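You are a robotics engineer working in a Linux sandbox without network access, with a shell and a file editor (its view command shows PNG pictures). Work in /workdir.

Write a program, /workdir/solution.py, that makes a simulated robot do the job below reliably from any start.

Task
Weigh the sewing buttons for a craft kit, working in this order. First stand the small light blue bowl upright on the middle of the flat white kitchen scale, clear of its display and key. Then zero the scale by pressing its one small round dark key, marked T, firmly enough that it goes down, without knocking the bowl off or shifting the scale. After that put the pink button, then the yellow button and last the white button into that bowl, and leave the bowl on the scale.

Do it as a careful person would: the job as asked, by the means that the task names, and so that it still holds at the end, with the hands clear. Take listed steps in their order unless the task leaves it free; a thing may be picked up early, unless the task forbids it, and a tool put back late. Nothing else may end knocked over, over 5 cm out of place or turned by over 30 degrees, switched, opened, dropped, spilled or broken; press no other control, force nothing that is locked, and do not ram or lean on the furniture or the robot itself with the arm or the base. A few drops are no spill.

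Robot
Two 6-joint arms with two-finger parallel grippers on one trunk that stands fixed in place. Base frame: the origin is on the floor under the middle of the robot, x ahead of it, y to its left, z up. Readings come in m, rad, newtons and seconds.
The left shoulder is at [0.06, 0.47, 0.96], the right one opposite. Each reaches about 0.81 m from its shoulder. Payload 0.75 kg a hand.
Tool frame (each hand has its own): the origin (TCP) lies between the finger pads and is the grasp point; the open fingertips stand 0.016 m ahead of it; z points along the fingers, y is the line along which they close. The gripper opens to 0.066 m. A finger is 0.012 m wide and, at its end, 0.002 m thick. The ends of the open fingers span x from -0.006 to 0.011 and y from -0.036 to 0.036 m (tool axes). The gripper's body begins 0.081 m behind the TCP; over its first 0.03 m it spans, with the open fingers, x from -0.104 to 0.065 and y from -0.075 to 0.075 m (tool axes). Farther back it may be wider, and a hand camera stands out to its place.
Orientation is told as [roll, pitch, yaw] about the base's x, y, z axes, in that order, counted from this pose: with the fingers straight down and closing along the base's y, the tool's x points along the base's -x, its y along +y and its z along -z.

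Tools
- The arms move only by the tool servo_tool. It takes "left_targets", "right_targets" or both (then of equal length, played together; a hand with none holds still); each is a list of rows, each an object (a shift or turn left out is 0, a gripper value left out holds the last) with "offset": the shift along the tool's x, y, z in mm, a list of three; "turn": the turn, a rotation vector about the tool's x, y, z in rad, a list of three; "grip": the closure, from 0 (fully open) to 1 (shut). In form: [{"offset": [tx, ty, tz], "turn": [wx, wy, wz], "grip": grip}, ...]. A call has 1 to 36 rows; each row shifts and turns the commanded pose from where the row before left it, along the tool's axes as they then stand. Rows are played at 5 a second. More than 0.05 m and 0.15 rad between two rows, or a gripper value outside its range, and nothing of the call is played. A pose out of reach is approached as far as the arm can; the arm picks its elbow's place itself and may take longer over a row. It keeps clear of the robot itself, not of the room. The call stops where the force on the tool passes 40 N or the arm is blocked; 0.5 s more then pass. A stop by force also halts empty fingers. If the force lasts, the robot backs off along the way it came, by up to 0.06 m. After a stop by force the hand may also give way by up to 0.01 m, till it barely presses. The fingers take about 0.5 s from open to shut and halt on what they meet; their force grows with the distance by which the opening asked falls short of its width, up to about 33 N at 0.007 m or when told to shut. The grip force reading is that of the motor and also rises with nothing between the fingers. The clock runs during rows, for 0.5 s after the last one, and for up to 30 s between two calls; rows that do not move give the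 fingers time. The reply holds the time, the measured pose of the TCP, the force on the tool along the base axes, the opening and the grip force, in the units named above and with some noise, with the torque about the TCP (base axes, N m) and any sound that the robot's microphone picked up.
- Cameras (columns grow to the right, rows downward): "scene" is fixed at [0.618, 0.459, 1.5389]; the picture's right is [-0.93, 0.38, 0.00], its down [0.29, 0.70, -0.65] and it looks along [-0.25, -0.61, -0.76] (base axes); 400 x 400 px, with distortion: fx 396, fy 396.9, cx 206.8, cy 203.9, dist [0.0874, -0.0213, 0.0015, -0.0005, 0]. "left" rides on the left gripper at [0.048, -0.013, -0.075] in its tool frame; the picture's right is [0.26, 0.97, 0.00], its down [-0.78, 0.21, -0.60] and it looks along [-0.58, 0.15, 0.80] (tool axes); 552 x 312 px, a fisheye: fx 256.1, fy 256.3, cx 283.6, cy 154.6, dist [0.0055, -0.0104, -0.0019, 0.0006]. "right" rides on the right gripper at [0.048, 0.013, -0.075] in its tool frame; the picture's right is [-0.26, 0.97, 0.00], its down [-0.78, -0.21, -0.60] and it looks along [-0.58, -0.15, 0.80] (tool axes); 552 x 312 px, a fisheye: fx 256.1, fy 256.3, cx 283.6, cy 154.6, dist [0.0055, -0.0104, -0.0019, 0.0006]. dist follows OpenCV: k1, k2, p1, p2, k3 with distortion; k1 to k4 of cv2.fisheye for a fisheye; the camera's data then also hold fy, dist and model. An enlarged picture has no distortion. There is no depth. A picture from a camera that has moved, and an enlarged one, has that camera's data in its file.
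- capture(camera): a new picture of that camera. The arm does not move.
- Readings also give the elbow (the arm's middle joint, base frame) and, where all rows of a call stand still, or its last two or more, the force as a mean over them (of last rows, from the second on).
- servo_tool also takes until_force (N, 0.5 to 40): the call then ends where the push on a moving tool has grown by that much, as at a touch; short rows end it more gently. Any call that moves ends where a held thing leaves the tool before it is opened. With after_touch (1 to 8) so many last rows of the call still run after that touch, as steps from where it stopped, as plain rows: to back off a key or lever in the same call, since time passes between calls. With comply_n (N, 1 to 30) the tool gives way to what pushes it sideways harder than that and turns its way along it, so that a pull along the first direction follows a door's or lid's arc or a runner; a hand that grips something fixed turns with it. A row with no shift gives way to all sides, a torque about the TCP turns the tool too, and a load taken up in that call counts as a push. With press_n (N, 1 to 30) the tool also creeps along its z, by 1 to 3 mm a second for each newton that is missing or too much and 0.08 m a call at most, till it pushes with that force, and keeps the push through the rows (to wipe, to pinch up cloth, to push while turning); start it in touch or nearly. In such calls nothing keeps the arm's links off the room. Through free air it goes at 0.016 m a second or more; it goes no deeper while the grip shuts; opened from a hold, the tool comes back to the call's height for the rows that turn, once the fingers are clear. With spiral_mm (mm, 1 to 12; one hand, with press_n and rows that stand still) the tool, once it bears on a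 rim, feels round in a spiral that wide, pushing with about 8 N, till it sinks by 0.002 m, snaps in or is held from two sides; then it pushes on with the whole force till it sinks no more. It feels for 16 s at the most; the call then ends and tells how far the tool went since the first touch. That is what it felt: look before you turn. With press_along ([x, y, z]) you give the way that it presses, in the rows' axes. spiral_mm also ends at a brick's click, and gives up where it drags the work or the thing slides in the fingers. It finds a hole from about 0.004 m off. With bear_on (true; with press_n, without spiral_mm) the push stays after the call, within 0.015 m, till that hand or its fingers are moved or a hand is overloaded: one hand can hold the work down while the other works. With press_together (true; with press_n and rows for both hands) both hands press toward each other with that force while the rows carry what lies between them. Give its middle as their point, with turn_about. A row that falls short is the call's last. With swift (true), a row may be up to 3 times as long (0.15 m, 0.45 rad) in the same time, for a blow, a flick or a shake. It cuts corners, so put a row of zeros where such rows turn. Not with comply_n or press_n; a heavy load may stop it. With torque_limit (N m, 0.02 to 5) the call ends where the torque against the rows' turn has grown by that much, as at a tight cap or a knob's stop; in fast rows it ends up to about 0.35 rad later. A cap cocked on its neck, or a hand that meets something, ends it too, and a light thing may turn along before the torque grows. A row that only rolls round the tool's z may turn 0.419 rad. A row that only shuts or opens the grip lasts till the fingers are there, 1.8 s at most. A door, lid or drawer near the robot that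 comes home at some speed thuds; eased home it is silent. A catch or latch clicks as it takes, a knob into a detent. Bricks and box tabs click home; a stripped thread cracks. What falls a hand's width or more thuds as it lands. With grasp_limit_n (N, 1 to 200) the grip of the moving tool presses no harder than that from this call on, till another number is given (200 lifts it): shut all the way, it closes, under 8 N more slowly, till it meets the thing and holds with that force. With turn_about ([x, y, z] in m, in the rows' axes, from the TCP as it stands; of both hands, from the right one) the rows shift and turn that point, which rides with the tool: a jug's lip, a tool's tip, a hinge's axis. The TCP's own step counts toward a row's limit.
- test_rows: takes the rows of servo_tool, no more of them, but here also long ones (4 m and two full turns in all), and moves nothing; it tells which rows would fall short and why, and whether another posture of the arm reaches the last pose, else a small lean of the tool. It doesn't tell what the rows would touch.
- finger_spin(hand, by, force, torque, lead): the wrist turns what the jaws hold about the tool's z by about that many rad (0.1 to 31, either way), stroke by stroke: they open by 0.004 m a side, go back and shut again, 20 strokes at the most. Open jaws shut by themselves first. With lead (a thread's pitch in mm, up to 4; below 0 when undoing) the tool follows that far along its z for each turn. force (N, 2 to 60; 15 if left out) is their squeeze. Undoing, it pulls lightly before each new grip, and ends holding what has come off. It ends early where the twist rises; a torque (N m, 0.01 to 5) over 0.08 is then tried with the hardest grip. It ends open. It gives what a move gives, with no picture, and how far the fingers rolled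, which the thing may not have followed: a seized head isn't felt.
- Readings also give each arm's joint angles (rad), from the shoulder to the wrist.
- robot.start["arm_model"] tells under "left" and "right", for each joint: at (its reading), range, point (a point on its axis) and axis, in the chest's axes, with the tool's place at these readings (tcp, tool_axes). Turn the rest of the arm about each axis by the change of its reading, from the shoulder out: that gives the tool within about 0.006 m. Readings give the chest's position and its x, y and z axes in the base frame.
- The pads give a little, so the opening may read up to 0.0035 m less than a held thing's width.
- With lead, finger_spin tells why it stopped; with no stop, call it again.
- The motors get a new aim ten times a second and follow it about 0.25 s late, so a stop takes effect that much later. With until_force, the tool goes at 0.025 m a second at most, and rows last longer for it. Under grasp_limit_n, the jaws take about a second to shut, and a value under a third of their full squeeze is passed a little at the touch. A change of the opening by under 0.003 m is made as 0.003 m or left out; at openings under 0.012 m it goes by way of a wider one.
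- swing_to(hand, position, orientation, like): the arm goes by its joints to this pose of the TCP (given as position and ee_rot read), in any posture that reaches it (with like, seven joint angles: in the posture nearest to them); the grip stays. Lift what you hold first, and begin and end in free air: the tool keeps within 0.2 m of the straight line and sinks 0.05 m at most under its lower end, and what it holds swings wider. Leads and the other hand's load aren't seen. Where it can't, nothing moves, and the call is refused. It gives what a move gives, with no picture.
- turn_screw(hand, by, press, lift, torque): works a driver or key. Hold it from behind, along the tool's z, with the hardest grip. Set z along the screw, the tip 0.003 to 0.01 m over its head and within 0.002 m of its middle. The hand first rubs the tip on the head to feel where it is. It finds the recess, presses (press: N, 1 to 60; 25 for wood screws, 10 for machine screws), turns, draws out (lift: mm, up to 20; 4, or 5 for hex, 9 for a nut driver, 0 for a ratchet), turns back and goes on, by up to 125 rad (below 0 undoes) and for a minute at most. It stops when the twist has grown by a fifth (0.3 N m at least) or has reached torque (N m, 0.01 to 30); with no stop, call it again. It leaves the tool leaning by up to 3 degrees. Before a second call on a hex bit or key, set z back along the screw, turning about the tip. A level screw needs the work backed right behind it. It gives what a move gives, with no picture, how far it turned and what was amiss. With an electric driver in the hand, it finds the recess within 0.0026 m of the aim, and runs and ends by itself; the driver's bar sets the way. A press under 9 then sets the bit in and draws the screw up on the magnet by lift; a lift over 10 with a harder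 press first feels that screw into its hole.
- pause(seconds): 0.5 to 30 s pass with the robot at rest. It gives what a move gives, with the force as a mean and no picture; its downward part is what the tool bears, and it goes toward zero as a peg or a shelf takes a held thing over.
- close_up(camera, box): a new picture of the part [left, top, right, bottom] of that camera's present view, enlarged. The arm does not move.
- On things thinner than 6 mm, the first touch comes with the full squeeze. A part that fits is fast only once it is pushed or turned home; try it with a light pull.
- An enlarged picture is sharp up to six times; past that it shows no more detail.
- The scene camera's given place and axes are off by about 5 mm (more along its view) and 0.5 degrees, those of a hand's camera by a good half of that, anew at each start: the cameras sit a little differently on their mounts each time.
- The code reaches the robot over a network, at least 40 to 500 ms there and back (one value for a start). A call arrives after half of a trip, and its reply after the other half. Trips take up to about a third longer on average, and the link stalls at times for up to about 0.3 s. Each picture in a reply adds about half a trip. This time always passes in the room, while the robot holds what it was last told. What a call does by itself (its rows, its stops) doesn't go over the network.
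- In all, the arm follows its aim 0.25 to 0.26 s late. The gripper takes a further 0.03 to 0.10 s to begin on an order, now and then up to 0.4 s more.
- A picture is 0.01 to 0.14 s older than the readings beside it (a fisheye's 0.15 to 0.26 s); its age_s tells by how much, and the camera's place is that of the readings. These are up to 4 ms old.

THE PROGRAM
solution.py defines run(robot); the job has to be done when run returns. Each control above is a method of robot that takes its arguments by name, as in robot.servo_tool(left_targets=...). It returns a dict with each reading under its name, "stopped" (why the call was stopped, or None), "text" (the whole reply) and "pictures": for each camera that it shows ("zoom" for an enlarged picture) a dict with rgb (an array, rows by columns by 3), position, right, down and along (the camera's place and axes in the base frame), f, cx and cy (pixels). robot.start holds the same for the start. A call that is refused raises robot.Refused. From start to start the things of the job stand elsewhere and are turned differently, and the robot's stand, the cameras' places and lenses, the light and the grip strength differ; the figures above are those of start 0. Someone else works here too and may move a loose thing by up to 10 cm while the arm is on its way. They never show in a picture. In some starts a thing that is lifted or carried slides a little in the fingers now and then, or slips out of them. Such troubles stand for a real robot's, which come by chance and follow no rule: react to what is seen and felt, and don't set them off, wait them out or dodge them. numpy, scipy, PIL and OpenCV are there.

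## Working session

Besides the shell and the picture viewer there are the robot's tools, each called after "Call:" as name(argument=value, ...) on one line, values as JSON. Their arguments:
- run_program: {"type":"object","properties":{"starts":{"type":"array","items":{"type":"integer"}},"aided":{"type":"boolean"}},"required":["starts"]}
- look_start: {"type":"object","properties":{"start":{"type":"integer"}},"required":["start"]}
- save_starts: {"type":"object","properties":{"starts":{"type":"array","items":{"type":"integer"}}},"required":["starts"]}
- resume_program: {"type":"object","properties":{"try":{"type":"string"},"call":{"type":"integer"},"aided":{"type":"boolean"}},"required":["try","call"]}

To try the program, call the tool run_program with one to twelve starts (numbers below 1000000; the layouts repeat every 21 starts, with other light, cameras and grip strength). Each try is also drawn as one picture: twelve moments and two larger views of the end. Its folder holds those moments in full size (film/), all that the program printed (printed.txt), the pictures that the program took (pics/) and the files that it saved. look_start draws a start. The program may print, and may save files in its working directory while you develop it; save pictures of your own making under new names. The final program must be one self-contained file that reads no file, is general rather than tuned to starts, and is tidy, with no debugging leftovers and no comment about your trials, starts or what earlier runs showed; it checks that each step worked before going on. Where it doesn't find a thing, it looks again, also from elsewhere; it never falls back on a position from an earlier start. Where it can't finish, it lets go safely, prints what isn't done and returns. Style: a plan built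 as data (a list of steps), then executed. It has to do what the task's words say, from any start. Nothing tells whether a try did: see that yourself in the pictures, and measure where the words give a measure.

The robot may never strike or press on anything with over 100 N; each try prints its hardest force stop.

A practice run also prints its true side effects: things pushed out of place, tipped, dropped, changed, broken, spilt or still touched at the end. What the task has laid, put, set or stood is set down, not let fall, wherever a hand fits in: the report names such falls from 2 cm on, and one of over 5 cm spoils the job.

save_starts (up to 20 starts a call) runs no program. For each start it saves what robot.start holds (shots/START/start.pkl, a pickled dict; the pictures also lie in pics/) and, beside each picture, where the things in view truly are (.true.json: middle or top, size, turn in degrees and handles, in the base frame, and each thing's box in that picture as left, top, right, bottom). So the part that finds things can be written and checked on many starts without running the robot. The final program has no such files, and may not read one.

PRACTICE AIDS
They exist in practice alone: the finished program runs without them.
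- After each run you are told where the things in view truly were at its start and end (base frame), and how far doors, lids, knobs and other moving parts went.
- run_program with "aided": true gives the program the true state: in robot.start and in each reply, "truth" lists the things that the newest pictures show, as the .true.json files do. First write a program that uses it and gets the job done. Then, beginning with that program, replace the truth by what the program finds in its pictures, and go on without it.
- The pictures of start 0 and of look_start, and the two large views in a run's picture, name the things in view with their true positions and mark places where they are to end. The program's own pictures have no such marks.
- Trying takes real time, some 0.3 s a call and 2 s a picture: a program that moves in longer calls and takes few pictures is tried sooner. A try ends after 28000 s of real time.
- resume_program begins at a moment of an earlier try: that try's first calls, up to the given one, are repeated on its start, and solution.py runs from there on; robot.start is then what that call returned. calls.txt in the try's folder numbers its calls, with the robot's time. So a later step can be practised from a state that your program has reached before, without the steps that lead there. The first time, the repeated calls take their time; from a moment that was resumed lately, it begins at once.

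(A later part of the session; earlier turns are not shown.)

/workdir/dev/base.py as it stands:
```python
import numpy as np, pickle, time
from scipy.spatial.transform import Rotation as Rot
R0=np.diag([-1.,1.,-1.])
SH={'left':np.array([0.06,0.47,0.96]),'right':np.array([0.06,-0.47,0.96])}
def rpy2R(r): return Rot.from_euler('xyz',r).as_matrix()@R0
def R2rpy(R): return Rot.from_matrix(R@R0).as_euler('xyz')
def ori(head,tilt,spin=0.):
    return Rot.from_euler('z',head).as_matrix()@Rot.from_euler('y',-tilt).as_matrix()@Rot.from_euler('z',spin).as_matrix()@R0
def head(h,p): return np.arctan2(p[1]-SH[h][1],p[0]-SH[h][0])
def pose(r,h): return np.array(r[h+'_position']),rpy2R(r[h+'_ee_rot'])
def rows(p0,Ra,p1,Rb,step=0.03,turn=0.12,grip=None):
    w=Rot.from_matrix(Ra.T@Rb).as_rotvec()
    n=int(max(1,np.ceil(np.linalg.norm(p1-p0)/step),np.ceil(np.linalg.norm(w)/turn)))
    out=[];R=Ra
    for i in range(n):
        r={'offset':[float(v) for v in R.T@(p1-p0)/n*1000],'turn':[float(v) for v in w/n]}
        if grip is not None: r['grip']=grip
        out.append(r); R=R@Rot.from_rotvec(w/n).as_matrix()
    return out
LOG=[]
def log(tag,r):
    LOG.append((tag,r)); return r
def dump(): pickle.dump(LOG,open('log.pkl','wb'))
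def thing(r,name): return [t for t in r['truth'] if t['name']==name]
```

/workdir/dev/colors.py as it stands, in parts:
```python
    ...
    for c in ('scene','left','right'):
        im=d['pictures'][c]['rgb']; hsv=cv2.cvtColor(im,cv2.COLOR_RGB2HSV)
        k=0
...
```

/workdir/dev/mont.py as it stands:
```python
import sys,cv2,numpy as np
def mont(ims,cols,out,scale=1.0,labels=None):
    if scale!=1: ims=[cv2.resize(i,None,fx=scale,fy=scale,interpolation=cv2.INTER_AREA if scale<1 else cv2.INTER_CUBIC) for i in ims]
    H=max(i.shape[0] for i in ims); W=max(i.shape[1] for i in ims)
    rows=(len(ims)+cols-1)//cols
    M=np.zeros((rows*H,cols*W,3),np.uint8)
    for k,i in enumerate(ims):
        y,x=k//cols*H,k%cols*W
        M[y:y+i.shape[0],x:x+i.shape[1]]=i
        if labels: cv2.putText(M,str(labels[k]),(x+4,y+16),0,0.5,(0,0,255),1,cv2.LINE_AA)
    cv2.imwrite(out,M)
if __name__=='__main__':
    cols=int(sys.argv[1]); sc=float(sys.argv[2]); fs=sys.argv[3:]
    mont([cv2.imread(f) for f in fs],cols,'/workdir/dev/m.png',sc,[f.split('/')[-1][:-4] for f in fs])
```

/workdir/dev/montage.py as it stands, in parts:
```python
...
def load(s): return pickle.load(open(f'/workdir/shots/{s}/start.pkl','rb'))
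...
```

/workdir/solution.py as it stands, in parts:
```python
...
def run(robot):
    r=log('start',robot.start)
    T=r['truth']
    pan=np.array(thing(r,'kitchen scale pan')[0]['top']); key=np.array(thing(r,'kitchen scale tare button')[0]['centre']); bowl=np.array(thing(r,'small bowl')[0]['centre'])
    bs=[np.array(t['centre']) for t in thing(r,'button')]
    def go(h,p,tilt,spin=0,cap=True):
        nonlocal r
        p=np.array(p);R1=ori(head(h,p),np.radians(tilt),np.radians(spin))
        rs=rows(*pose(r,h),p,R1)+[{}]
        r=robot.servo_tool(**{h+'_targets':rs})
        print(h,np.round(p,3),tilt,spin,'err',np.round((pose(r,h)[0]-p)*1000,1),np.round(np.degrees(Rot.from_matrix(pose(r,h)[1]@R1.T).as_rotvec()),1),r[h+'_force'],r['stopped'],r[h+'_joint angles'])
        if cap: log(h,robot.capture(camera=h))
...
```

View /workdir/dev/m.png

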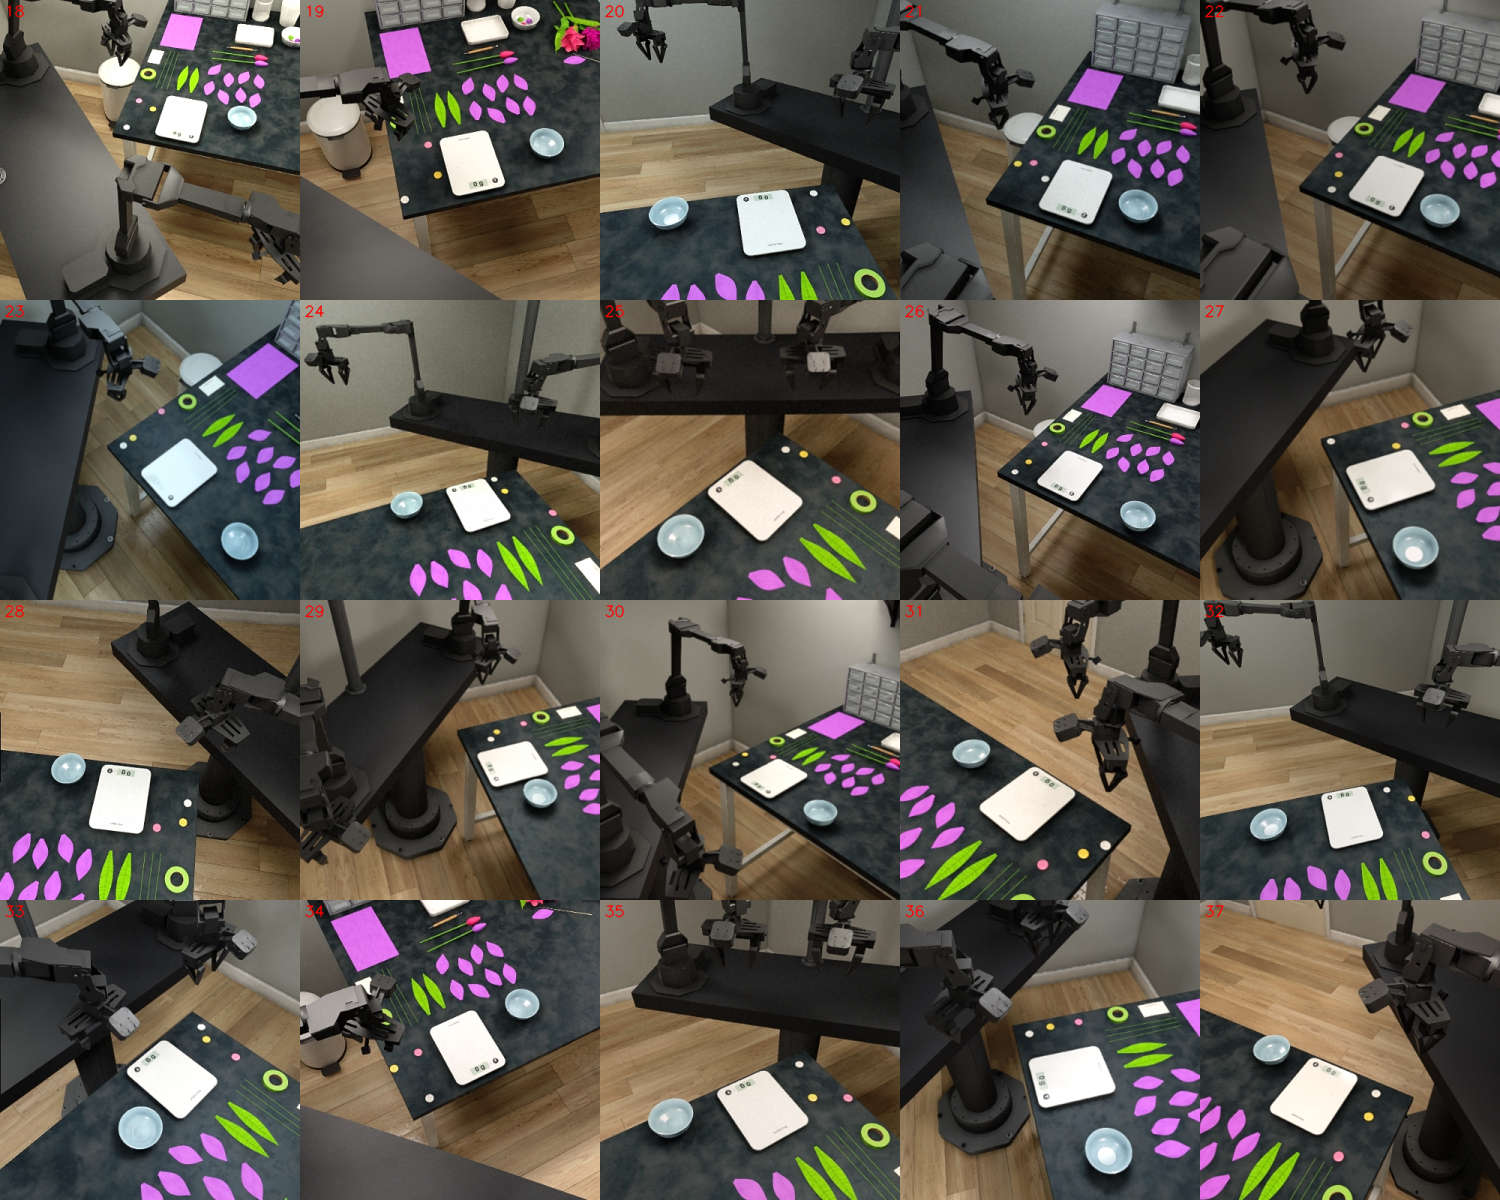

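```bash
cd /workdir; cat > dev/geo.py <<'E'
import numpy as np, cv2, pickle, json
from scipy.optimize import least_squares
from scipy.spatial.transform import Rotation as Rot
from scipy.ndimage import map_coordinates
TABLE=0.76
class View:
    def __init__(s,pic):
        s.rgb=pic['rgb']; s.pos=np.array(pic['position'],float)
        u,_,vt=np.linalg.svd(np.array([pic['right'],pic['down'],pic['along']]).T); s.R=u@vt
        s.K=np.array([[pic['f'],0,pic['cx']],[0,pic.get('fy',pic['f']),pic['cy']],[0,0,1.]])
        s.fish=pic.get('model')=='fisheye'; s.D=np.array(pic.get('dist',[0,0,0,0]),float)
    def local(s,uv):
        uv=np.asarray(uv,float).reshape(-1,2)
        if s.fish:
            xy=(uv-s.K[:2,2])/np.diag(s.K)[:2]; rd=np.maximum(np.linalg.norm(xy,axis=1),1e-9); th=rd.copy()
            for _ in range(4): th=rd/np.polyval([*s.D[::-1],1],th*th)
            return np.c_[xy*(np.sin(th)/rd)[:,None],np.cos(th)]
        xy=cv2.undistortPoints(uv[:,None],s.K,s.D)[:,0]; d=np.c_[xy,np.ones(len(xy))]
        return d/np.linalg.norm(d,axis=1,keepdims=True)
    def project(s,P):
        c=(np.asarray(P,float).reshape(-1,3)-s.pos)@s.R
        if s.fish:
            r=np.maximum(np.hypot(c[:,0],c[:,1]),1e-9); th=np.arctan2(r,c[:,2])
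            xy=c[:,:2]*(th*np.polyval([*s.D[::-1],1],th*th)/r)[:,None]
            return xy*np.diag(s.K)[:2]+s.K[:2,2]
        return cv2.projectPoints(c,np.zeros(3),np.zeros(3),s.K,s.D)[0][:,0]
def sdf(o,d,slices,place):
    x,y,z,yaw=place
    S=np.asarray(slices); dz=np.minimum(d[:,2],-1e-3)
    t=(z+S[:,0][:,None]-o[2])/dz
    px=o[0]+t*d[:,0]-x; py=o[1]+t*d[:,1]-y
    c,s=np.cos(yaw),np.sin(yaw)
    a=np.abs(c*px+s*py)-(S[:,1]-S[:,3])[:,None]; b=np.abs(-s*px+c*py)-(S[:,2]-S[:,3])[:,None]
    return (np.hypot(np.maximum(a,0),np.maximum(b,0))+np.minimum(np.maximum(a,b),0)-S[:,3][:,None]).min(0)
def lathe(*zr): return [(z,r,r,r) for z,r in zr]
def classes(rgb):
    h=cv2.cvtColor(cv2.GaussianBlur(rgb,(0,0),0.7).astype(np.float32)/255,cv2.COLOR_RGB2HSV); H,S,V=h[...,0],h[...,1],h[...,2]
    return {'white':(S<0.16)&(V>0.55),'pink':(H>312)&(S>0.15)&(V>0.45),'yellow':(H>42)&(H<66)&(S>0.3)&(V>0.5),'bowl':(H>160)&(H<225)&(S>0.08)&(V>0.42),'tape':(H>66)&(H<95)&(S>.3)&(V>0.4)}
def edge(rgb,mask,sign=1):
    c=max(cv2.findContours(mask.astype(np.uint8),cv2.RETR_EXTERNAL,cv2.CHAIN_APPROX_NONE)[0],key=len)[:,0].astype(float)
    t=np.roll(c,-3,0)-np.roll(c,3,0); n=np.c_[-t[:,1],t[:,0]]; n/=np.maximum(np.linalg.norm(n,axis=1,keepdims=True),1e-6)
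    H,W=mask.shape; ok=(c[:,0]>3)&(c[:,0]<W-4)&(c[:,1]>3)&(c[:,1]<H-4); c,n=c[ok],n[ok]
    g=(rgb.max(2)/255.)**2.2
    s=np.arange(-3,4.01,0.25); P=c[:,None]+s[None,:,None]*n[:,None]
    v=map_coordinates(g,[P[...,1],P[...,0]],order=1,mode='nearest')
    d=np.maximum(-sign*np.diff(v,axis=1),0)**2; 
    off=(d*(s[1:]+s[:-1])/2).sum(1)/np.maximum(d.sum(1),1e-9)
    return c+off[:,None]*n,n
E
cat > dev/fitcam.py <<'E'
import sys; sys.path.insert(0,'/workdir/dev')
from geo import *
from base import rpy2R
from mont import mont
SCALE=[(z,0.11,0.085,0.016) for z in (0.018,0.014,0.010,0.006)]
BUTTON=lathe((0.001,0.0120),(0.002,0.0123),(0.003,0.0122),(0.004,0.0113))
BOWL=lathe((0.0,0.024),(0.008,0.033),(0.016,0.042),(0.024,0.048),(0.032,0.052),(0.04,0.054),(0.045,0.0545))
TAPE=lathe((0,0.034),(0.006,0.034),(0.012,0.034))
def truth(s):
    th={}
    for c in ('scene','left','right'):
        for t in json.load(open(f'/workdir/shots/{s}/pics/000_{c}.true.json'))['things']: th[(t['name'],tuple(np.round(t.get('centre',t.get('top')),2)))]=t
    out=[]
    for t in th.values():
        n=t['name']
        if n=='kitchen scale': out.append(('scale',SCALE,(*t['centre'][:2],TABLE,np.radians(t['yaw']+90)),['white']))
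        if n=='button': out.append(('button',BUTTON,(*t['centre'][:2],TABLE,0),['white','pink','yellow']))
        if n=='small bowl': out.append(('bowl',BOWL,(*t['centre'][:2],TABLE,0),['bowl']))
        if 'tape' in n: out.append(('tape',TAPE,(*t['centre'][:2],TABLE,0),['tape']))
    return out
def observe(v,T):
    C=classes(v.rgb); obs=[]
    for name,sol,pl,cols in T:
        best=None
        for col in cols:
            n,lab,st,cen=cv2.connectedComponentsWithStats(cv2.morphologyEx(C[col].astype(np.uint8),cv2.MORPH_OPEN,np.ones((3,3))))
            for i in range(1,n):
                if st[i,4]<(600 if name=='scale' else 40): continue
                d=v.local(cen[i])@v.R.T
                if d[0,2]>-0.15: continue
                p=v.pos+d[0]*(TABLE+sol[-1][0]/2-v.pos[2])/d[0,2]; rng=np.linalg.norm(p-v.pos)
                dist=np.hypot(p[0]-pl[0],p[1]-pl[1])
                area=st[i,4]*(rng/v.K[0,0])**2/-d[0,2]
                if name=='button' and not 2e-4<area<9e-4: continue
                if dist<(0.12 if name=='scale' else 0.012+0.1*rng/-d[0,2]) and (best is None or (dist if name!='scale' else -area)<best[0]): best=(dist if name!='scale' else -area,lab==i)
        if best:
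            uv,nn=edge(v.rgb,best[1])
            if len(uv)>10: obs.append((name,sol,pl,uv,v.local(uv),v.local(uv+[1,0]),v.local(uv+[0,1])))
    return obs
def res(o,R,obs):
    out=[]
    for name,sol,pl,uv,a,b,c in obs:
        s0,s1,s2=(sdf(o,k@R.T,sol,pl) for k in (a,b,c))
        out.append(s0/np.maximum(np.hypot(s1-s0,s2-s0),1e-6))
    return out
def fit(v,obs):
    x=np.zeros(6)
    def f(x): return np.concatenate(res(v.pos+x[:3],Rot.from_rotvec(x[3:]).as_matrix()@v.R,obs)+[x[:3]/0.02,x[3:]/0.1])
    for sc in (10,4,1.5,0.7): r=least_squares(f,x,loss='cauchy',f_scale=sc,x_scale=[.01]*3+[.05]*3); x=r.x
    sd=np.sqrt(np.diag(np.linalg.inv(r.jac.T@r.jac)))
    return x,sd
CAM={'left':(np.array([0.048,-0.013,-0.075]),),'right':(np.array([0.048,0.013,-0.075]),)}
if __name__=='__main__':
  for s in (0,1,12):
    L=pickle.load(open(f'/workdir/runs/004_start{s}/log.pkl','rb')); T=truth(s); ims=[]
    st=L[0][1]
    for k,(t,r) in enumerate(L[1:]):
        if t not in CAM: continue
        v=View(r['pictures'][t]); obs=observe(v,T)
        x,sd=fit(v,obs)
        Rt0=rpy2R(st[t+'_ee_rot']); v0=View(st['pictures'][t]); Rc=Rt0.T@v0.R; pc=Rt0.T@(v0.pos-st[t+'_position'])
        Rt=v.R@Rc.T; dR=Rot.from_rotvec(x[3:]).as_matrix()
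        tip=v.pos+Rt@([0,0,0.016]-pc); tip2=v.pos+x[:3]+dR@Rt@([0,0,0.016]-pc)
        rr=res(v.pos+x[:3],dR@v.R,obs)
        print(s,k,t[0],'tip',tip.round(2),'dtip',((tip2-tip)*1000).round(1),'rot(tool)',np.degrees(Rt.T@x[3:]).round(1),'sd',np.degrees(sd[3:]).max().round(2),' '.join(f'{o[0][:2]}{np.mean(abs(q)<1):.1f}' for o,q in zip(obs,rr)))
        im=v.rgb[...,::-1].copy()
        for o,q in zip(obs,rr):
            for p,e in zip(o[3],q): im[int(round(p[1])),int(round(p[0]))]=(0,255,0) if abs(e)<1 else (0,0,255) if e<0 else (255,0,0)
        ims.append(im)
    if s==0: mont([ims[i] for i in (0,3,4,10,11,14)],2,'/workdir/dev/m.png')
E
python3 dev/fitcam.py
```

```text
0 0 l tip [0.42 0.1  0.97] dtip [ 3.9 -1.3 -0.1] rot(tool) [-1.2 -0.3  5.2] sd 0.17 bo0.7 bu1.0 bu1.0 sc0.5 ta0.6
0 1 l tip [0.45 0.05 0.88] dtip [-0.3  4.5 -0.8] rot(tool) [-0.9 -1.3  5.9] sd 0.19 bo0.1 bu0.1 sc0.6 ta0.2
0 2 l tip [0.43 0.12 0.87] dtip [10.2  3.2 -5.6] rot(tool) [3.2 0.6 5.8] sd 0.3 bo0.3 bu1.0 bu1.0 sc0.1 ta0.4
0 3 l tip [0.44 0.12 0.83] dtip [ 2.5 -1.5 -1.9] rot(tool) [-1.5 -0.8  6. ] sd 0.16 bo0.1 bu1.0 bu0.8 sc0.2 ta0.7
0 4 l tip [0.44 0.12 0.79] dtip [ 0.1 -3.5 -1.6] rot(tool) [-0.5 -2.1  7.2] sd 0.25 bu1.0 bu0.5 ta0.4
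0 5 l tip [0.44 0.12 0.85] dtip [ 4.4  5.6 -6. ] rot(tool) [ 3.2 -0.6  5.8] sd 0.28 bo0.2 bu1.0 bu0.5 sc0.2 ta0.4
0 6 l tip [0.44 0.12 0.83] dtip [ 2.5 -2.9 -3.2] rot(tool) [-1.7  0.3  6. ] sd 0.09 bo0.0 bu1.0 bu1.0 bu0.9 sc0.4 ta0.8
0 7 l tip [0.39 0.14 0.81] dtip [ 2.6 -1.9 -3.8] rot(tool) [-1.7 -1.   6.1] sd 0.13 bu0.8 bu1.0 bu0.8 sc0.3 ta0.6
0 8 l tip [0.45 0.04 0.84] dtip [ 1.4  5.2 -9. ] rot(tool) [-0.9 -3.2  6.4] sd 0.16 bo0.1 bu0.1 sc0.4 ta0.1
0 9 l tip [ 0.53 -0.04  0.88] dtip [ 1.  -4.8  1.1] rot(tool) [-1.2  0.1  6.1] sd 0.17 bo0.6 sc0.9
0 10 l tip [ 0.54 -0.04  0.83] dtip [ 1.4 -4.9  0.6] rot(tool) [-0.9 -0.2  6.2] sd 0.13 bo0.5 sc0.8
0 11 r tip [ 0.45 -0.2   0.96] dtip [-5.5  1.6  2.6] rot(tool) [ 0.3 -4.2 -0.5] sd 0.14 bo0.6 bu0.0 bu0.3 sc0.7 ta0.1
0 12 r tip [ 0.5  -0.15  0.88] dtip [-4.7  7.2  7.6] rot(tool) [ 1.2 -3.3 -0.5] sd 0.11 bo0.3 bu1.0 bu1.0 bu0.6 sc0.6 ta0.5
0 13 r tip [ 0.5  -0.14  0.82] dtip [-4.6  6.7  7.7] rot(tool) [ 0.8 -3.3 -0.9] sd 0.18 bo0.0 bu0.3 sc0.6
0 14 r tip [ 0.6  -0.21  0.88] dtip [-6.5  4.2  4.2] rot(tool) [ 0.9 -5.4 -0.2] sd 0.22 bo0.6 sc0.8 ta0.7
0 15 r tip [ 0.62 -0.2   0.87] dtip [-2.9  6.   7.3] rot(tool) [ 0.7 -3.6 -0.3] sd 0.23 bo0.9 sc0.8
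0 16 r tip [ 0.53 -0.04  0.9 ] dtip [-5.7  7.   9.8] rot(tool) [ 0.5 -3.4 -0.4] sd 0.31 bo0.4 sc0.9 ta0.3
0 17 r tip [ 0.54 -0.03  0.83] dtip [-6.2  6.3 10.5] rot(tool) [-0.3 -3.7 -1. ] sd 0.11 bo0.4 bu0.2 sc0.9
0 20 r tip [ 0.54 -0.03  0.83] dtip [-6.1  8.9 10.3] rot(tool) [ 0.6 -3.1 -0.9] sd 0.09 bo0.1 bu0.6 sc0.8 ta0.6
1 0 l tip [0.42 0.1  0.97] dtip [-3.2  9.6  3.2] rot(tool) [-2.4  0.7  2.8] sd 0.25 bo0.1 bu0.3 bu0.4 sc0.8 ta0.4
1 1 l tip [0.45 0.05 0.88] dtip [1.9 6.2 5.9] rot(tool) [-1.5  2.2  2.8] sd 0.25 bo0.3 sc0.7 ta0.3
1 2 l tip [0.41 0.21 0.87] dtip [1.7 3.9 2.3] rot(tool) [-2.5  1.5  3.4] sd 0.1 bo0.2 bu1.0 bu0.6 bu0.8 sc0.5 ta0.4
1 3 l tip [0.41 0.21 0.82] dtip [ 3.3  3.5 -5.6] rot(tool) [-0.2  0.8  3.1] sd 0.14 bo0.1 bu0.5 bu0.4 sc0.3 ta0.3
1 4 l tip [0.41 0.21 0.79] dtip [-2.4 -0.5 -1.3] rot(tool) [-1.   1.5  4.7] sd 0.08 bu0.7 bu0.4 sc0.3 ta0.4
1 5 l tip [0.41 0.21 0.85] dtip [ 6.1 -0.4  2.4] rot(tool) [-4.2  4.1  6.4] sd 0.48 bu1.0 bu0.2 sc0.5 ta0.1
1 6 l tip [0.41 0.21 0.83] dtip [1.9 3.4 2.1] rot(tool) [-1.2  2.4  3.8] sd 0.09 bu1.0 bu0.9 sc0.4 ta0.6
1 7 l tip [0.38 0.12 0.82] dtip [-0.2 11.5 -8.5] rot(tool) [-1.9 -1.5  5. ] sd 0.09 bu0.1 bu0.0 sc0.7 ta0.5
1 8 l tip [0.34 0.06 0.82] dtip [2.2 3.7 1.9] rot(tool) [-2.6  1.4  3.7] sd 0.14 bo0.0 bu0.8 bu1.0 bu1.0 sc0.5
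1 9 l tip [0.53 0.03 0.88] dtip [-2.5 -1.6  0.9] rot(tool) [-2.2  2.6  3.9] sd 0.2 bo0.5 sc0.9
1 10 l tip [0.54 0.03 0.83] dtip [-3.1 -1.4  0.2] rot(tool) [-1.8  2.3  4. ] sd 0.14 bo0.4 sc0.8
1 11 r tip [ 0.45 -0.2   0.96] dtip [-0.4  5.9 -3.5] rot(tool) [ 2.6 -2.2 -5.8] sd 0.21 bo0.7 bu0.0 bu1.0 sc0.5
1 12 r tip [ 0.5  -0.08  0.89] dtip [11.3  1.  -9.9] rot(tool) [-3.8 -2.3 -5.5] sd 0.19 bo0.1 bu0.1 bu0.0 sc0.5 ta0.1
1 13 r tip [ 0.5  -0.07  0.82] dtip [-5.1  6.5  1.9] rot(tool) [ 2.2 -1.6 -6.9] sd 0.09 bo0.2 sc0.6
1 14 r tip [ 0.58 -0.16  0.88] dtip [-7.  11.1  0.4] rot(tool) [ 2.8 -3.8 -2.2] sd 0.26 bo0.8 sc0.4
1 15 r tip [ 0.58 -0.16  0.86] dtip [-8.2 12.3  1.5] rot(tool) [ 3.2 -3.5 -1.4] sd 0.28 bo0.6 sc0.4
1 16 r tip [0.54 0.03 0.9 ] dtip [-4.9  7.3  3.1] rot(tool) [ 2.6 -2.1 -6.4] sd 0.18 bo0.5 bu0.8 sc0.9
1 17 r tip [0.54 0.04 0.83] dtip [-16.8 -17.4   1. ] rot(tool) [ -4.5 -10.1 -11.4] sd 0.27 bo0.1 sc0.6
1 20 r tip [0.54 0.04 0.82] dtip [-5.4 11.8  3.2] rot(tool) [ 2.1 -1.1 -7.2] sd 0.13 bo0.1 sc0.7 ta0.6
12 0 l tip [0.42 0.1  0.97] dtip [-4.2 -5.6  3. ] rot(tool) [-4.9 -3.8 -0.6] sd 0.2 bo0.4 bu1.0 sc0.7 ta0.6
12 1 l tip [0.45 0.05 0.88] dtip [-5.7 -9.5  2.5] rot(tool) [-5.2 -3.5 -0.5] sd 0.12 bo0.2 bu1.0 sc0.7 ta0.6
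12 2 l tip [0.52 0.19 0.87] dtip [ -5.9   4.5 -30.7] rot(tool) [ -0.4 -16.9  -3. ] sd 0.23 bo0.5 bu0.4 sc0.1 ta0.4
12 3 l tip [0.53 0.19 0.83] dtip [  7.2   4.  -32. ] rot(tool) [  2.7 -20.6  -6.6] sd 0.21 bo0.1 bu0.4 sc0.1 ta0.2
12 4 l tip [0.52 0.19 0.78] dtip [-10.2 -15.1   1.8] rot(tool) [ 1.2 -5.6  9.5] sd 0.34 bu0.6 sc0.1 ta0.2
12 5 l tip [0.52 0.19 0.85] dtip [-2.9 -9.5 -2.3] rot(tool) [-1.6 -6.9  0.8] sd 0.28 bu1.0 sc0.7 ta0.5
12 6 l tip [0.52 0.19 0.83] dtip [-1.6 -1.  -9.1] rot(tool) [-4.6 -2.3  1.9] sd 0.25 bo0.1 bu0.1 sc0.5 ta0.3
12 7 l tip [0.41 0.19 0.81] dtip [  0.4 -10.1   3.3] rot(tool) [-1.6 -0.1 -0.8] sd 0.29 bu0.1 bu1.0 sc0.2 ta0.1
12 8 l tip [0.37 0.21 0.83] dtip [ -2.1 -10.7   0.7] rot(tool) [-4.3 -3.5  2.3] sd 0.11 bu1.0 bu1.0 bu1.0 sc0.4 ta0.3
12 9 l tip [ 0.45 -0.    0.9 ] dtip [-12.7 -16.4   5.6] rot(tool) [-2.2 -2.7  3.1] sd 0.29 bo0.4 sc0.9 ta0.3
12 10 l tip [ 0.46 -0.01  0.83] dtip [-19.2 -19.6   5.2] rot(tool) [-3.5 -2.7  3.2] sd 0.29 bo0.4 sc1.0
12 11 r tip [ 0.45 -0.2   0.96] dtip [ -0.1   0.9 -10.5] rot(tool) [-1.2 -2.6 -4. ] sd 0.2 bo1.0 sc0.3 ta0.2
12 12 r tip [ 0.35 -0.05  0.89] dtip [ 1.   4.4 -1.2] rot(tool) [-1.9 -1.1 -2.4] sd 0.1 bo0.6 bu0.6 bu0.5 bu0.0 sc0.7 ta0.6
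12 13 r tip [ 0.35 -0.05  0.81] dtip [-0.9  6.3 -0.9] rot(tool) [-1.5 -0.9 -2.2] sd 0.07 bo0.2 bu0.6 bu0.5 bu0.4 sc0.6 ta0.6
12 14 r tip [ 0.44 -0.2   0.89] dtip [ 4.5  3.9 -4.8] rot(tool) [-1.2 -1.5 -2.1] sd 0.2 bo0.9 bu0.0 bu0.5 bu0.6 sc0.3
12 15 r tip [ 0.45 -0.2   0.85] dtip [ 4.3 -0.8 -5.6] rot(tool) [-4.  -3.7 -6.8] sd 0.24 bo0.5 bu0.0 bu0.0 bu0.0 sc0.1
12 16 r tip [0.45 0.   0.9 ] dtip [2.  7.3 1.5] rot(tool) [-0.6 -0.6 -2.1] sd 0.1 bo0.6 bu1.0 bu1.0 bu1.0 sc0.9 ta0.7
12 17 r tip [0.45 0.01 0.83] dtip [1.5 8.  1.1] rot(tool) [-0.2 -0.7 -1.9] sd 0.12 bu0.8 bu0.4 bu0.7 sc1.0 ta0.5
12 20 r tip [0.45 0.01 0.83] dtip [2.  7.5 0.9] rot(tool) [-0.4 -0.9 -1.8] sd 0.14 bu0.6 bu0.6 sc0.8
```

View /workdir/dev/m.png

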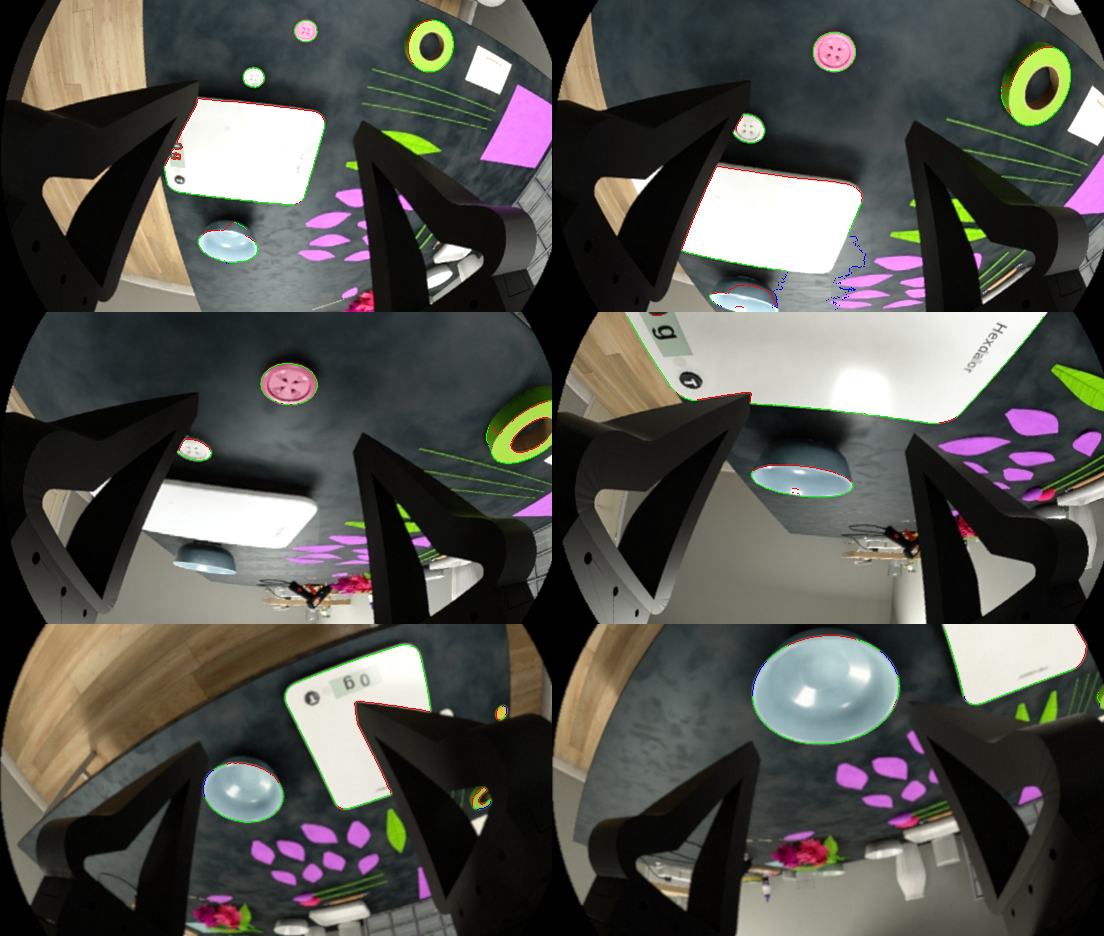

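```bash
cd /workdir; cat >> dev/base.py <<'E'
class Proxy:
    def __init__(s,robot): s.r=robot; s.start=robot.start; s.Refused=robot.Refused; LOG.append(('start',{},robot.start))
    def __getattr__(s,n):
        f=getattr(s.r,n)
        def g(**k):
            r=f(**k); LOG.append((n,k,r)); return r
        return g
class Arm:
    def __init__(s,robot,h): s.robot=robot; s.h=h; s.r=robot.start; s.p,s.R=pose(robot.start,h)
    def go(s,p,R=None,grip=None,step=0.03,wait=0,**k):
        R=s.R if R is None else R; p=np.array(p,float)
        s.r=s.robot.servo_tool(**{s.h+'_targets':rows(s.p,s.R,p,R,step=step,grip=grip)+[{}]*wait},**k); s.p,s.R=p,R
        LOG[-1][1]['cmd']=(s.h,p,R)
        return pose(s.r,s.h)[0]
    def at(s,p,tilt,spin=0,**k): return s.go(p,ori(head(s.h,p),np.radians(tilt),np.radians(spin)),**k)
E
cat dev/base.py > solution.py; cat >> solution.py <<'E'
def run(robot):
    robot=Proxy(robot); r=robot.start
    pan=np.array(thing(r,'kitchen scale pan')[0]['top']); key=np.array(thing(r,'kitchen scale tare button')[0]['centre']); bowl=np.array(thing(r,'small bowl')[0]['centre'])
    bs=[np.array(t['centre']) for t in thing(r,'button')]
    L,R=Arm(robot,'left'),Arm(robot,'right')
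    def at(p,z): return np.array([p[0],p[1],z])
    rng=np.random.default_rng(1)
    R.at([0.33,-0.55,1.05],0)
    for A in (L,R):
        sg=1 if A is L else -1
        for i in range(22):
            rad=rng.uniform(0.42,0.68); hd=-sg*rng.uniform(0.55,0.85); z=rng.uniform(0.87,0.95)
            tilt=max(0,(rad-0.52)*230)+rng.uniform(0,8)
            A.at([0.06+rad*np.cos(hd),0.47*sg+rad*np.sin(hd),z],tilt,rng.uniform(-30,30))
            if A.r['stopped']: print(A.r['stopped'])
        if A is L:
            p=(bs[0]+bs[1])/2+[0.03,0.04,0]
            A.at(at(p,0.86),0,grip=0.5); A.at(at(p,0.80),0)
            for z in np.arange(0.79,0.755,-0.003): A.at(at(p,z),0)
            robot.capture(camera='left')
            for z in (0.77,0.78,0.79,0.80,0.82): A.at(at(p,z),0)
        A.at([0.35,0.35*sg,1.0],0)
    dump()
E
```

```text
(no output)
```

Call:
run_program(starts=[0,12], aided=true)

```text
start 0: the program ran to its end; ended at 103 s after 67 calls; force stops 0; side effects: none; picture: runs/005_start0/film.png
truly, at the start (base frame, m): small bowl middle [0.646, -0.189, 0.783], turned -65.0 degrees; kitchen scale pan top [0.529, -0.037, 0.778], turned -45.0 degrees; kitchen scale tare button middle [0.494, -0.149, 0.779], slid to -0.0 (shut 0.0, open 0.002); button middle [0.436, 0.123, 0.762], turned 42.0 degrees; button middle [0.386, 0.139, 0.762], turned 178.0 degrees; button middle [0.446, 0.04, 0.762], turned -135.0 degrees; kitchen scale middle [0.516, -0.049, 0.769], turned -45.0 degrees; light green florist tape middle [0.53, 0.248, 0.766], turned -45.0 degrees
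truly, at the end (base frame, m): small bowl middle [0.646, -0.189, 0.783], turned -65.0 degrees; kitchen scale pan top [0.529, -0.037, 0.778], turned -45.0 degrees; kitchen scale tare button middle [0.494, -0.149, 0.779], slid to -0.0 (shut 0.0, open 0.002); button middle [0.436, 0.123, 0.762], turned 42.0 degrees; button middle [0.386, 0.139, 0.762], turned 178.0 degrees; button middle [0.446, 0.04, 0.762], turned -135.0 degrees; light green florist tape middle [0.53, 0.248, 0.766], turned -45.0 degrees; gift note middle [0.622, 0.34, 0.761], its own corners [[0.61, 0.288, 0.76], [0.673, 0.352, 0.76], [0.634, 0.391, 0.76], [0.571, 0.327, 0.76]], 100% lying open; florist wire middle [0.612, 0.251, 0.761]; florist wire middle [0.626, 0.236, 0.761]; florist wire middle [0.641, 0.222, 0.761]; kitchen scale middle [0.516, -0.049, 0.769], turned -45.0 degrees; crepe leaf middle [0.654, 0.159, 0.762], its own corners [[0.63, 0.121, 0.763], [0.686, 0.17, 0.764], [0.667, 0.191, 0.763], [0.614, 0.14, 0.763]], 100% lying open
truly, parts that move: kitchen scale tare button slides from 0 (shut) to 2 (open) mm: -0 at the start, -0 to -0 on the way, -0 at the end

start 12: the program ran to its end; ended at 114 s after 67 calls; force stops 0; side effects: none; picture: runs/005_start12/film.png
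truly, at the start (base frame, m): small bowl middle [0.484, -0.177, 0.783], turned -58.0 degrees; kitchen scale pan top [0.448, 0.0, 0.778], turned -90.0 degrees; kitchen scale tare button middle [0.344, -0.055, 0.779], slid to -0.0 (shut 0.0, open 0.002); button middle [0.52, 0.194, 0.762], turned -67.0 degrees; button middle [0.413, 0.185, 0.762], turned 78.0 degrees; button middle [0.369, 0.214, 0.762], turned 97.0 degrees; kitchen scale middle [0.43, 0.0, 0.769], turned -90.0 degrees; crepe petal middle [0.604, -0.138, 0.761], its own corners [[0.591, -0.163, 0.762], [0.627, -0.146, 0.762], [0.61, -0.114, 0.762], [0.576, -0.135, 0.762]], 100% lying open; crepe petal middle [0.628, -0.208, 0.762], its own corners [[0.608, -0.228, 0.762], [0.648, -0.222, 0.761], [0.641, -0.188, 0.761], [0.602, -0.197, 0.762]], 100% lying open; crepe petal middle [0.642, -0.073, 0.761], its own corners [[0.617, -0.086, 0.762], [0.657, -0.092, 0.762], [0.661, -0.057, 0.762], [0.62, -0.055, 0.761]], 100% lying open; crepe petal middle [0.617, -0.268, 0.761], its own corners [[0.591, -0.279, 0.762], [0.631, -0.289, 0.762], [0.637, -0.253, 0.762], [0.596, -0.248, 0.761]], 100% lying open; light green florist tape middle [0.65, 0.2, 0.766], turned -90.0 degrees; crepe leaf middle [0.675, 0.05, 0.762], its own corners [[0.631, 0.04, 0.763], [0.705, 0.034, 0.764], [0.706, 0.063, 0.763], [0.633, 0.065, 0.763]], 100% lying open; crepe leaf middle [0.675, 0.0, 0.762], its own corners [[0.632, -0.014, 0.763], [0.706, -0.013, 0.764], [0.705, 0.015, 0.763], [0.632, 0.011, 0.763]], 100% lying open
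truly, at the end (base frame, m): small bowl middle [0.484, -0.177, 0.783], turned -58.0 degrees; kitchen scale pan top [0.448, 0.0, 0.778], turned -90.0 degrees; kitchen scale tare button middle [0.344, -0.055, 0.779], slid to -0.0 (shut 0.0, open 0.002); button middle [0.52, 0.194, 0.762], turned -67.0 degrees; button middle [0.413, 0.185, 0.762], turned 78.0 degrees; button middle [0.369, 0.214, 0.762], turned 97.0 degrees; crepe petal middle [0.617, -0.268, 0.761], its own corners [[0.591, -0.279, 0.762], [0.631, -0.289, 0.762], [0.637, -0.253, 0.762], [0.596, -0.248, 0.761]], 100% lying open; crepe petal middle [0.628, -0.208, 0.762], its own corners [[0.608, -0.228, 0.762], [0.648, -0.222, 0.761], [0.641, -0.188, 0.761], [0.602, -0.197, 0.762]], 100% lying open; light green florist tape middle [0.65, 0.2, 0.766], turned -90.0 degrees; crepe petal middle [0.604, -0.138, 0.761], its own corners [[0.591, -0.163, 0.762], [0.627, -0.146, 0.762], [0.61, -0.114, 0.762], [0.576, -0.135, 0.762]], 100% lying open; kitchen scale middle [0.43, 0.0, 0.769], turned -90.0 degrees
truly, parts that move: kitchen scale tare button slides from 0 (shut) to 2 (open) mm: -0 at the start, -0 to -0 on the way, -0 at the end
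```

```bash
cd /workdir; cat > dev/kin.py <<'E'
import sys; sys.path.insert(0,'/workdir/dev')
from base import *
J6=[0,1,3,4,5,6]
class Chain:
    def __init__(s,start,h):
        m=start['arm_model'][h]; c=np.array(start['chest position'])
        s.q0=np.array(m['at'])[J6]; s.pt=np.array(m['point'])[J6]+c; a=np.array(m['axis'])[J6]; s.ax=a/np.linalg.norm(a,axis=1,keepdims=True)
        s.tcp=np.array(m['tcp'])+c; s.R=Rot.from_matrix(np.array(m['tool_axes']).T).as_matrix()
    def fk(s,q):
        R=np.eye(3);t=np.zeros(3);P=[];A=[]
        for p,a,d in zip(s.pt,s.ax,q-s.q0):
            P.append(R@p+t);A.append(R@a); R=R@Rot.from_rotvec(a*d).as_matrix(); t=P[-1]-R@p
        p=R@s.tcp+t; A=np.array(A)
        return p,R@s.R,np.vstack([np.cross(A,p-np.array(P)).T,A.T])
    def ik(s,p,R,q):
        q=np.array(q)
        for i in range(30):
            a,B,J=s.fk(q); e=np.r_[p-a,Rot.from_matrix(R@B.T).as_rotvec()]
            if np.abs(e).max()<1e-6: break
            q=q+np.clip(J.T@np.linalg.solve(J@J.T+1e-6*np.eye(6),e),-.3,.3)
        return q
if __name__=='__main__':
  np.set_printoptions(linewidth=200,suppress=True)
  import collections
  for s in (0,12):
    L=pickle.load(open(f'/workdir/runs/005_start{s}/log.pkl','rb')); st=L[0][2]
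    C={h:Chain(st,h) for h in SH}; prev={h:np.array(st[h+'_joint angles'])[J6] for h in SH}
    D=collections.defaultdict(list)
    for n,k,r in L[1:]:
        if 'cmd' not in k: continue
        h,p,R=k['cmd']; q=np.array(r[h+'_joint angles'])[J6]
        pm,Rm=pose(r,h); a,B,J=C[h].fk(q); qm=C[h].ik(pm,Rm,q); qc=C[h].ik(p,R,q)
        tau=J.T@np.r_[r[h+'_force'],r[h+'_torque']]
        if p[2]>0.85: D[h].append((qc-qm,q-prev[h],tau,np.linalg.norm(a-pm),np.hypot(*(pm-SH[h])[:2]),q))
        elif s==0: print('z',p[2].round(3),((pm-p)*1000).round(1),pm[2],r[h+'_force'],((qc-qm)*1000).round(0))
        prev[h]=q
    for h in D:
        e,dq,tau,fe,rad,q=(np.array(x) for x in zip(*D[h]))
        print(s,h,'fk err',fe.max().round(4))
        for j in range(6):
            up=dq[:,j]>0.04; dn=dq[:,j]<-0.04
            k=np.polyfit(e[:,j],tau[:,j],1)
            print('  j',j,'+',(e[up,j].mean()*1000).round(1),(e[up,j].std()*1000).round(1),'-',(e[dn,j].mean()*1000).round(1),(e[dn,j].std()*1000).round(1),'k',k.round(2),np.std(tau[:,j]-np.polyval(k,e[:,j])).round(2))
        if h=='left' and s==0:
            o=np.argsort(rad); print(np.c_[rad,dq[:,1],e[:,1]*1000,tau[:,1],dq[:,2],e[:,2]*1000,tau[:,2]][o].round(2))
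E
python3 dev/kin.py 2>&1 | grep -v -i warn
```

```text
  print('  j',j,'+',(e[up,j].mean()*1000).round(1),(e[up,j].std()*1000).round(1),'-',(e[dn,j].mean()*1000).round(1),(e[dn,j].std()*1000).round(1),'k',k.round(2),np.std(tau[:,j]-np.polyval(k,e[:,j])).round(2))
  ret = ret.dtype.type(ret / rcount)
  ret = _var(a, axis=axis, dtype=dtype, out=out, ddof=ddof,
  arrmean = um.true_divide(arrmean, div, out=arrmean,
  ret = ret.dtype.type(ret / rcount)
z 0.8 [ 0.6 -3.5  8.3] 0.8083 [3.3, -2.9, 6.3] [ -2.  11.  11.  -8. -15.   7.]
z 0.79 [ 0.8 -3.4  6.4] 0.7964 [0.5, 0.0, 5.2] [ -2.   7.  12.  -8. -14.   8.]
z 0.787 [ 1.2 -3.9  6.8] 0.7938 [1.2, -1.9, 4.8] [ -2.   7.  13.  -8. -13.   5.]
z 0.784 [ 1.1 -3.5  6.6] 0.7906 [2.7, -2.4, 5.4] [ -1.   8.  10.  -8. -10.   6.]
z 0.781 [ 0.4 -3.1  6.1] 0.7871 [-1.6, 1.8, 5.5] [ -2.   8.  10.  -8. -13.   6.]
z 0.778 [ 0.5 -3.1  5.3] 0.7833 [-2.2, 1.0, 5.3] [ -2.   5.  12.  -8. -15.   6.]
z 0.775 [ 0.9 -3.4  6.2] 0.7812 [1.3, -0.9, 5.9] [ -1.   7.  11.  -9. -13.   6.]
z 0.772 [ 0.9 -3.4  6.1] 0.7781 [-0.6, 0.4, 5.1] [ -1.   7.  11.  -9. -13.   6.]
z 0.769 [ 1.1 -3.7  8.4] 0.7774 [1.0, -1.1, 10.0] [ -2.  12.  11.  -9. -16.   6.]
z 0.766 [ 1.2 -3.7 11.3] 0.7773 [-2.8, 2.5, 14.3] [ -2.  17.  12.  -9. -22.   6.]
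z 0.763 [ 1.3 -3.8 14.3] 0.7773 [-4.6, 5.4, 19.7] [ -2.  24.  10.  -9. -26.  10.]
z 0.76 [ 1.4 -3.8 17.2] 0.7772 [-7.5, 5.4, 23.9] [ -1.  30.  11.  -9. -32.  14.]
z 0.757 [ 1.5 -3.9 20.2] 0.7772 [-8.7, 7.3, 26.7] [ -1.  36.  12.  -9. -38.  15.]
z 0.77 [ 1.3 -3.8  7.3] 0.7773 [-6.5, 6.4, 8.1] [ -2.  10.  10.  -9. -11.  14.]
z 0.78 [-0.7 -2.1 -2.7] 0.7773 [-0.8, 0.2, -1.4] [ -1. -10.   9. -11.  -4.   7.]
z 0.79 [ -3.9   0.5 -12.5] 0.7775 [3.9, -2.8, -6.4] [ -0. -29.   6. -11.  -2.   7.]
z 0.8 [ -5.6   1.8 -15.7] 0.7843 [2.2, -2.3, -7.2] [ -1. -34.   2. -11.  -4.   6.]
z 0.82 [ -5.7   2.  -16.6] 0.8034 [-1.5, 2.0, -7.5] [ -0. -34.  -1. -10.  -2.   6.]
0 right fk err 0.001
  j 0 + 3.0 1.0 - -4.0 3.2 k [-54.98  -0.12] 0.34
  j 1 + -5.1 3.7 - -39.2 10.9 k [-31.01  -0.05] 1.71
  j 2 + 1.1 3.2 - -12.0 6.3 k [-456.     -2.33] 2.73
  j 3 + nan nan - nan nan k [-8.66  0.17] 0.14
  j 4 + 4.0 3.9 - -9.1 4.8 k [-312.85   -0.96] 2.14
  j 5 + -4.3 4.4 - -14.1 4.0 k [-2.8 -0. ] 0.04
0 left fk err 0.0012
  j 0 + 4.7 1.8 - -1.1 1.3 k [-23.03   0.06] 0.35
  j 1 + 9.2 3.1 - -30.8 5.9 k [6.87 0.91] 1.44
  j 2 + 8.3 7.6 - -5.3 3.9 k [-468.71    1.41] 2.05
  j 3 + nan nan - nan nan k [-16.19  -0.17] 0.11
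  j 4 + 0.5 2.7 - -9.3 3.7 k [-137.71   -0.67] 3.23
  j 5 + 9.4 3.5 - -2.1 3.9 k [-3.98  0.01] 0.05
[[  0.32  -0.77 -18.76  -0.1    0.44   6.5   -4.22]
 [  0.43  -0.14 -26.38  -0.01   0.2   11.85  -4.54]
 [  0.44  -0.27 -30.47   0.2    0.64  16.85  -4.65]
 [  0.44  -0.38 -28.84  -0.04   0.41  12.52  -4.52]
 [  0.46  -0.06 -28.91   0.21   0.07   8.47  -4.87]
 [  0.49   0.     7.53  -1.83   0.01  11.74  -0.79]
 [  0.49   0.15  12.05   1.21  -0.21 -10.81   5.1 ]
 [  0.49   0.01   6.32   1.04  -0.01  -2.45   4.72]
 [  0.51  -0.07 -31.24   0.19   0.3    8.7   -5.05]
 [  0.53   0.01   1.03   1.94  -0.09  -0.5    5.28]
 [  0.53  -0.08 -39.48  -0.22   0.11  15.23  -5.38]
 [  0.54   0.   -32.85   3.68  -0.03  -5.25   2.19]
 [  0.55   0.38  13.99   1.11   0.04 -13.47   4.95]
 [  0.55  -0.03 -38.74   3.42  -0.     1.23   0.98]
 [  0.55  -0.1  -35.27  -0.15   0.13  10.06  -5.47]
 [  0.59  -0.   -13.21   2.25  -0.05   1.01   3.84]
 [  0.59  -0.05 -37.81   0.7    0.04   7.89  -4.3 ]
 [  0.59   0.42   6.98   2.3   -0.65  -4.98   5.84]
 [  0.6   -0.01  -5.71  -2.41   0.15   6.93  -3.9 ]
 [  0.6    0.33   4.3    2.18  -0.63  -4.85   5.95]
 [  0.61   0.05   7.34   2.31  -0.11  -4.68   5.97]
 [  0.61   0.08  10.75   1.55  -0.04  -8.6    5.42]
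 [  0.61  -0.   -19.32  -0.61   0.03  10.32  -3.25]
 [  0.66   0.14   8.75   0.88  -0.18  -9.23   4.33]]
12 right fk err 0.001
  j 0 + 5.1 3.1 - 0.7 3.0 k [-33.82   0.01] 0.35
  j 1 + 5.7 5.2 - -24.2 11.8 k [3.52 0.7 ] 1.54
  j 2 + 9.3 11.7 - -1.7 9.1 k [-210.4     0.95] 3.72
  j 3 + nan nan - nan nan k [-14.56  -0.14] 0.14
  j 4 + 0.4 8.8 - -12.3 5.8 k [-191.65   -1.21] 2.65
  j 5 + 6.5 5.3 - -1.7 4.6 k [-1.98  0.02] 0.05
12 left fk err 0.0011
  j 0 + 4.5 2.1 - -2.1 2.6 k [-27.14   0.03] 0.23
  j 1 + 6.2 5.0 - -34.2 5.2 k [-8.61  1.09] 1.84
  j 2 + 14.5 8.8 - 0.2 9.3 k [-247.86    2.41] 3.74
  j 3 + nan nan - nan nan k [-8.14 -0.03] 0.11
  j 4 + 2.7 6.5 - -15.5 9.0 k [-51.    -0.09] 3.3
  j 5 + 5.9 2.2 - -7.1 4.4 k [-2.88 -0.  ] 0.05
```

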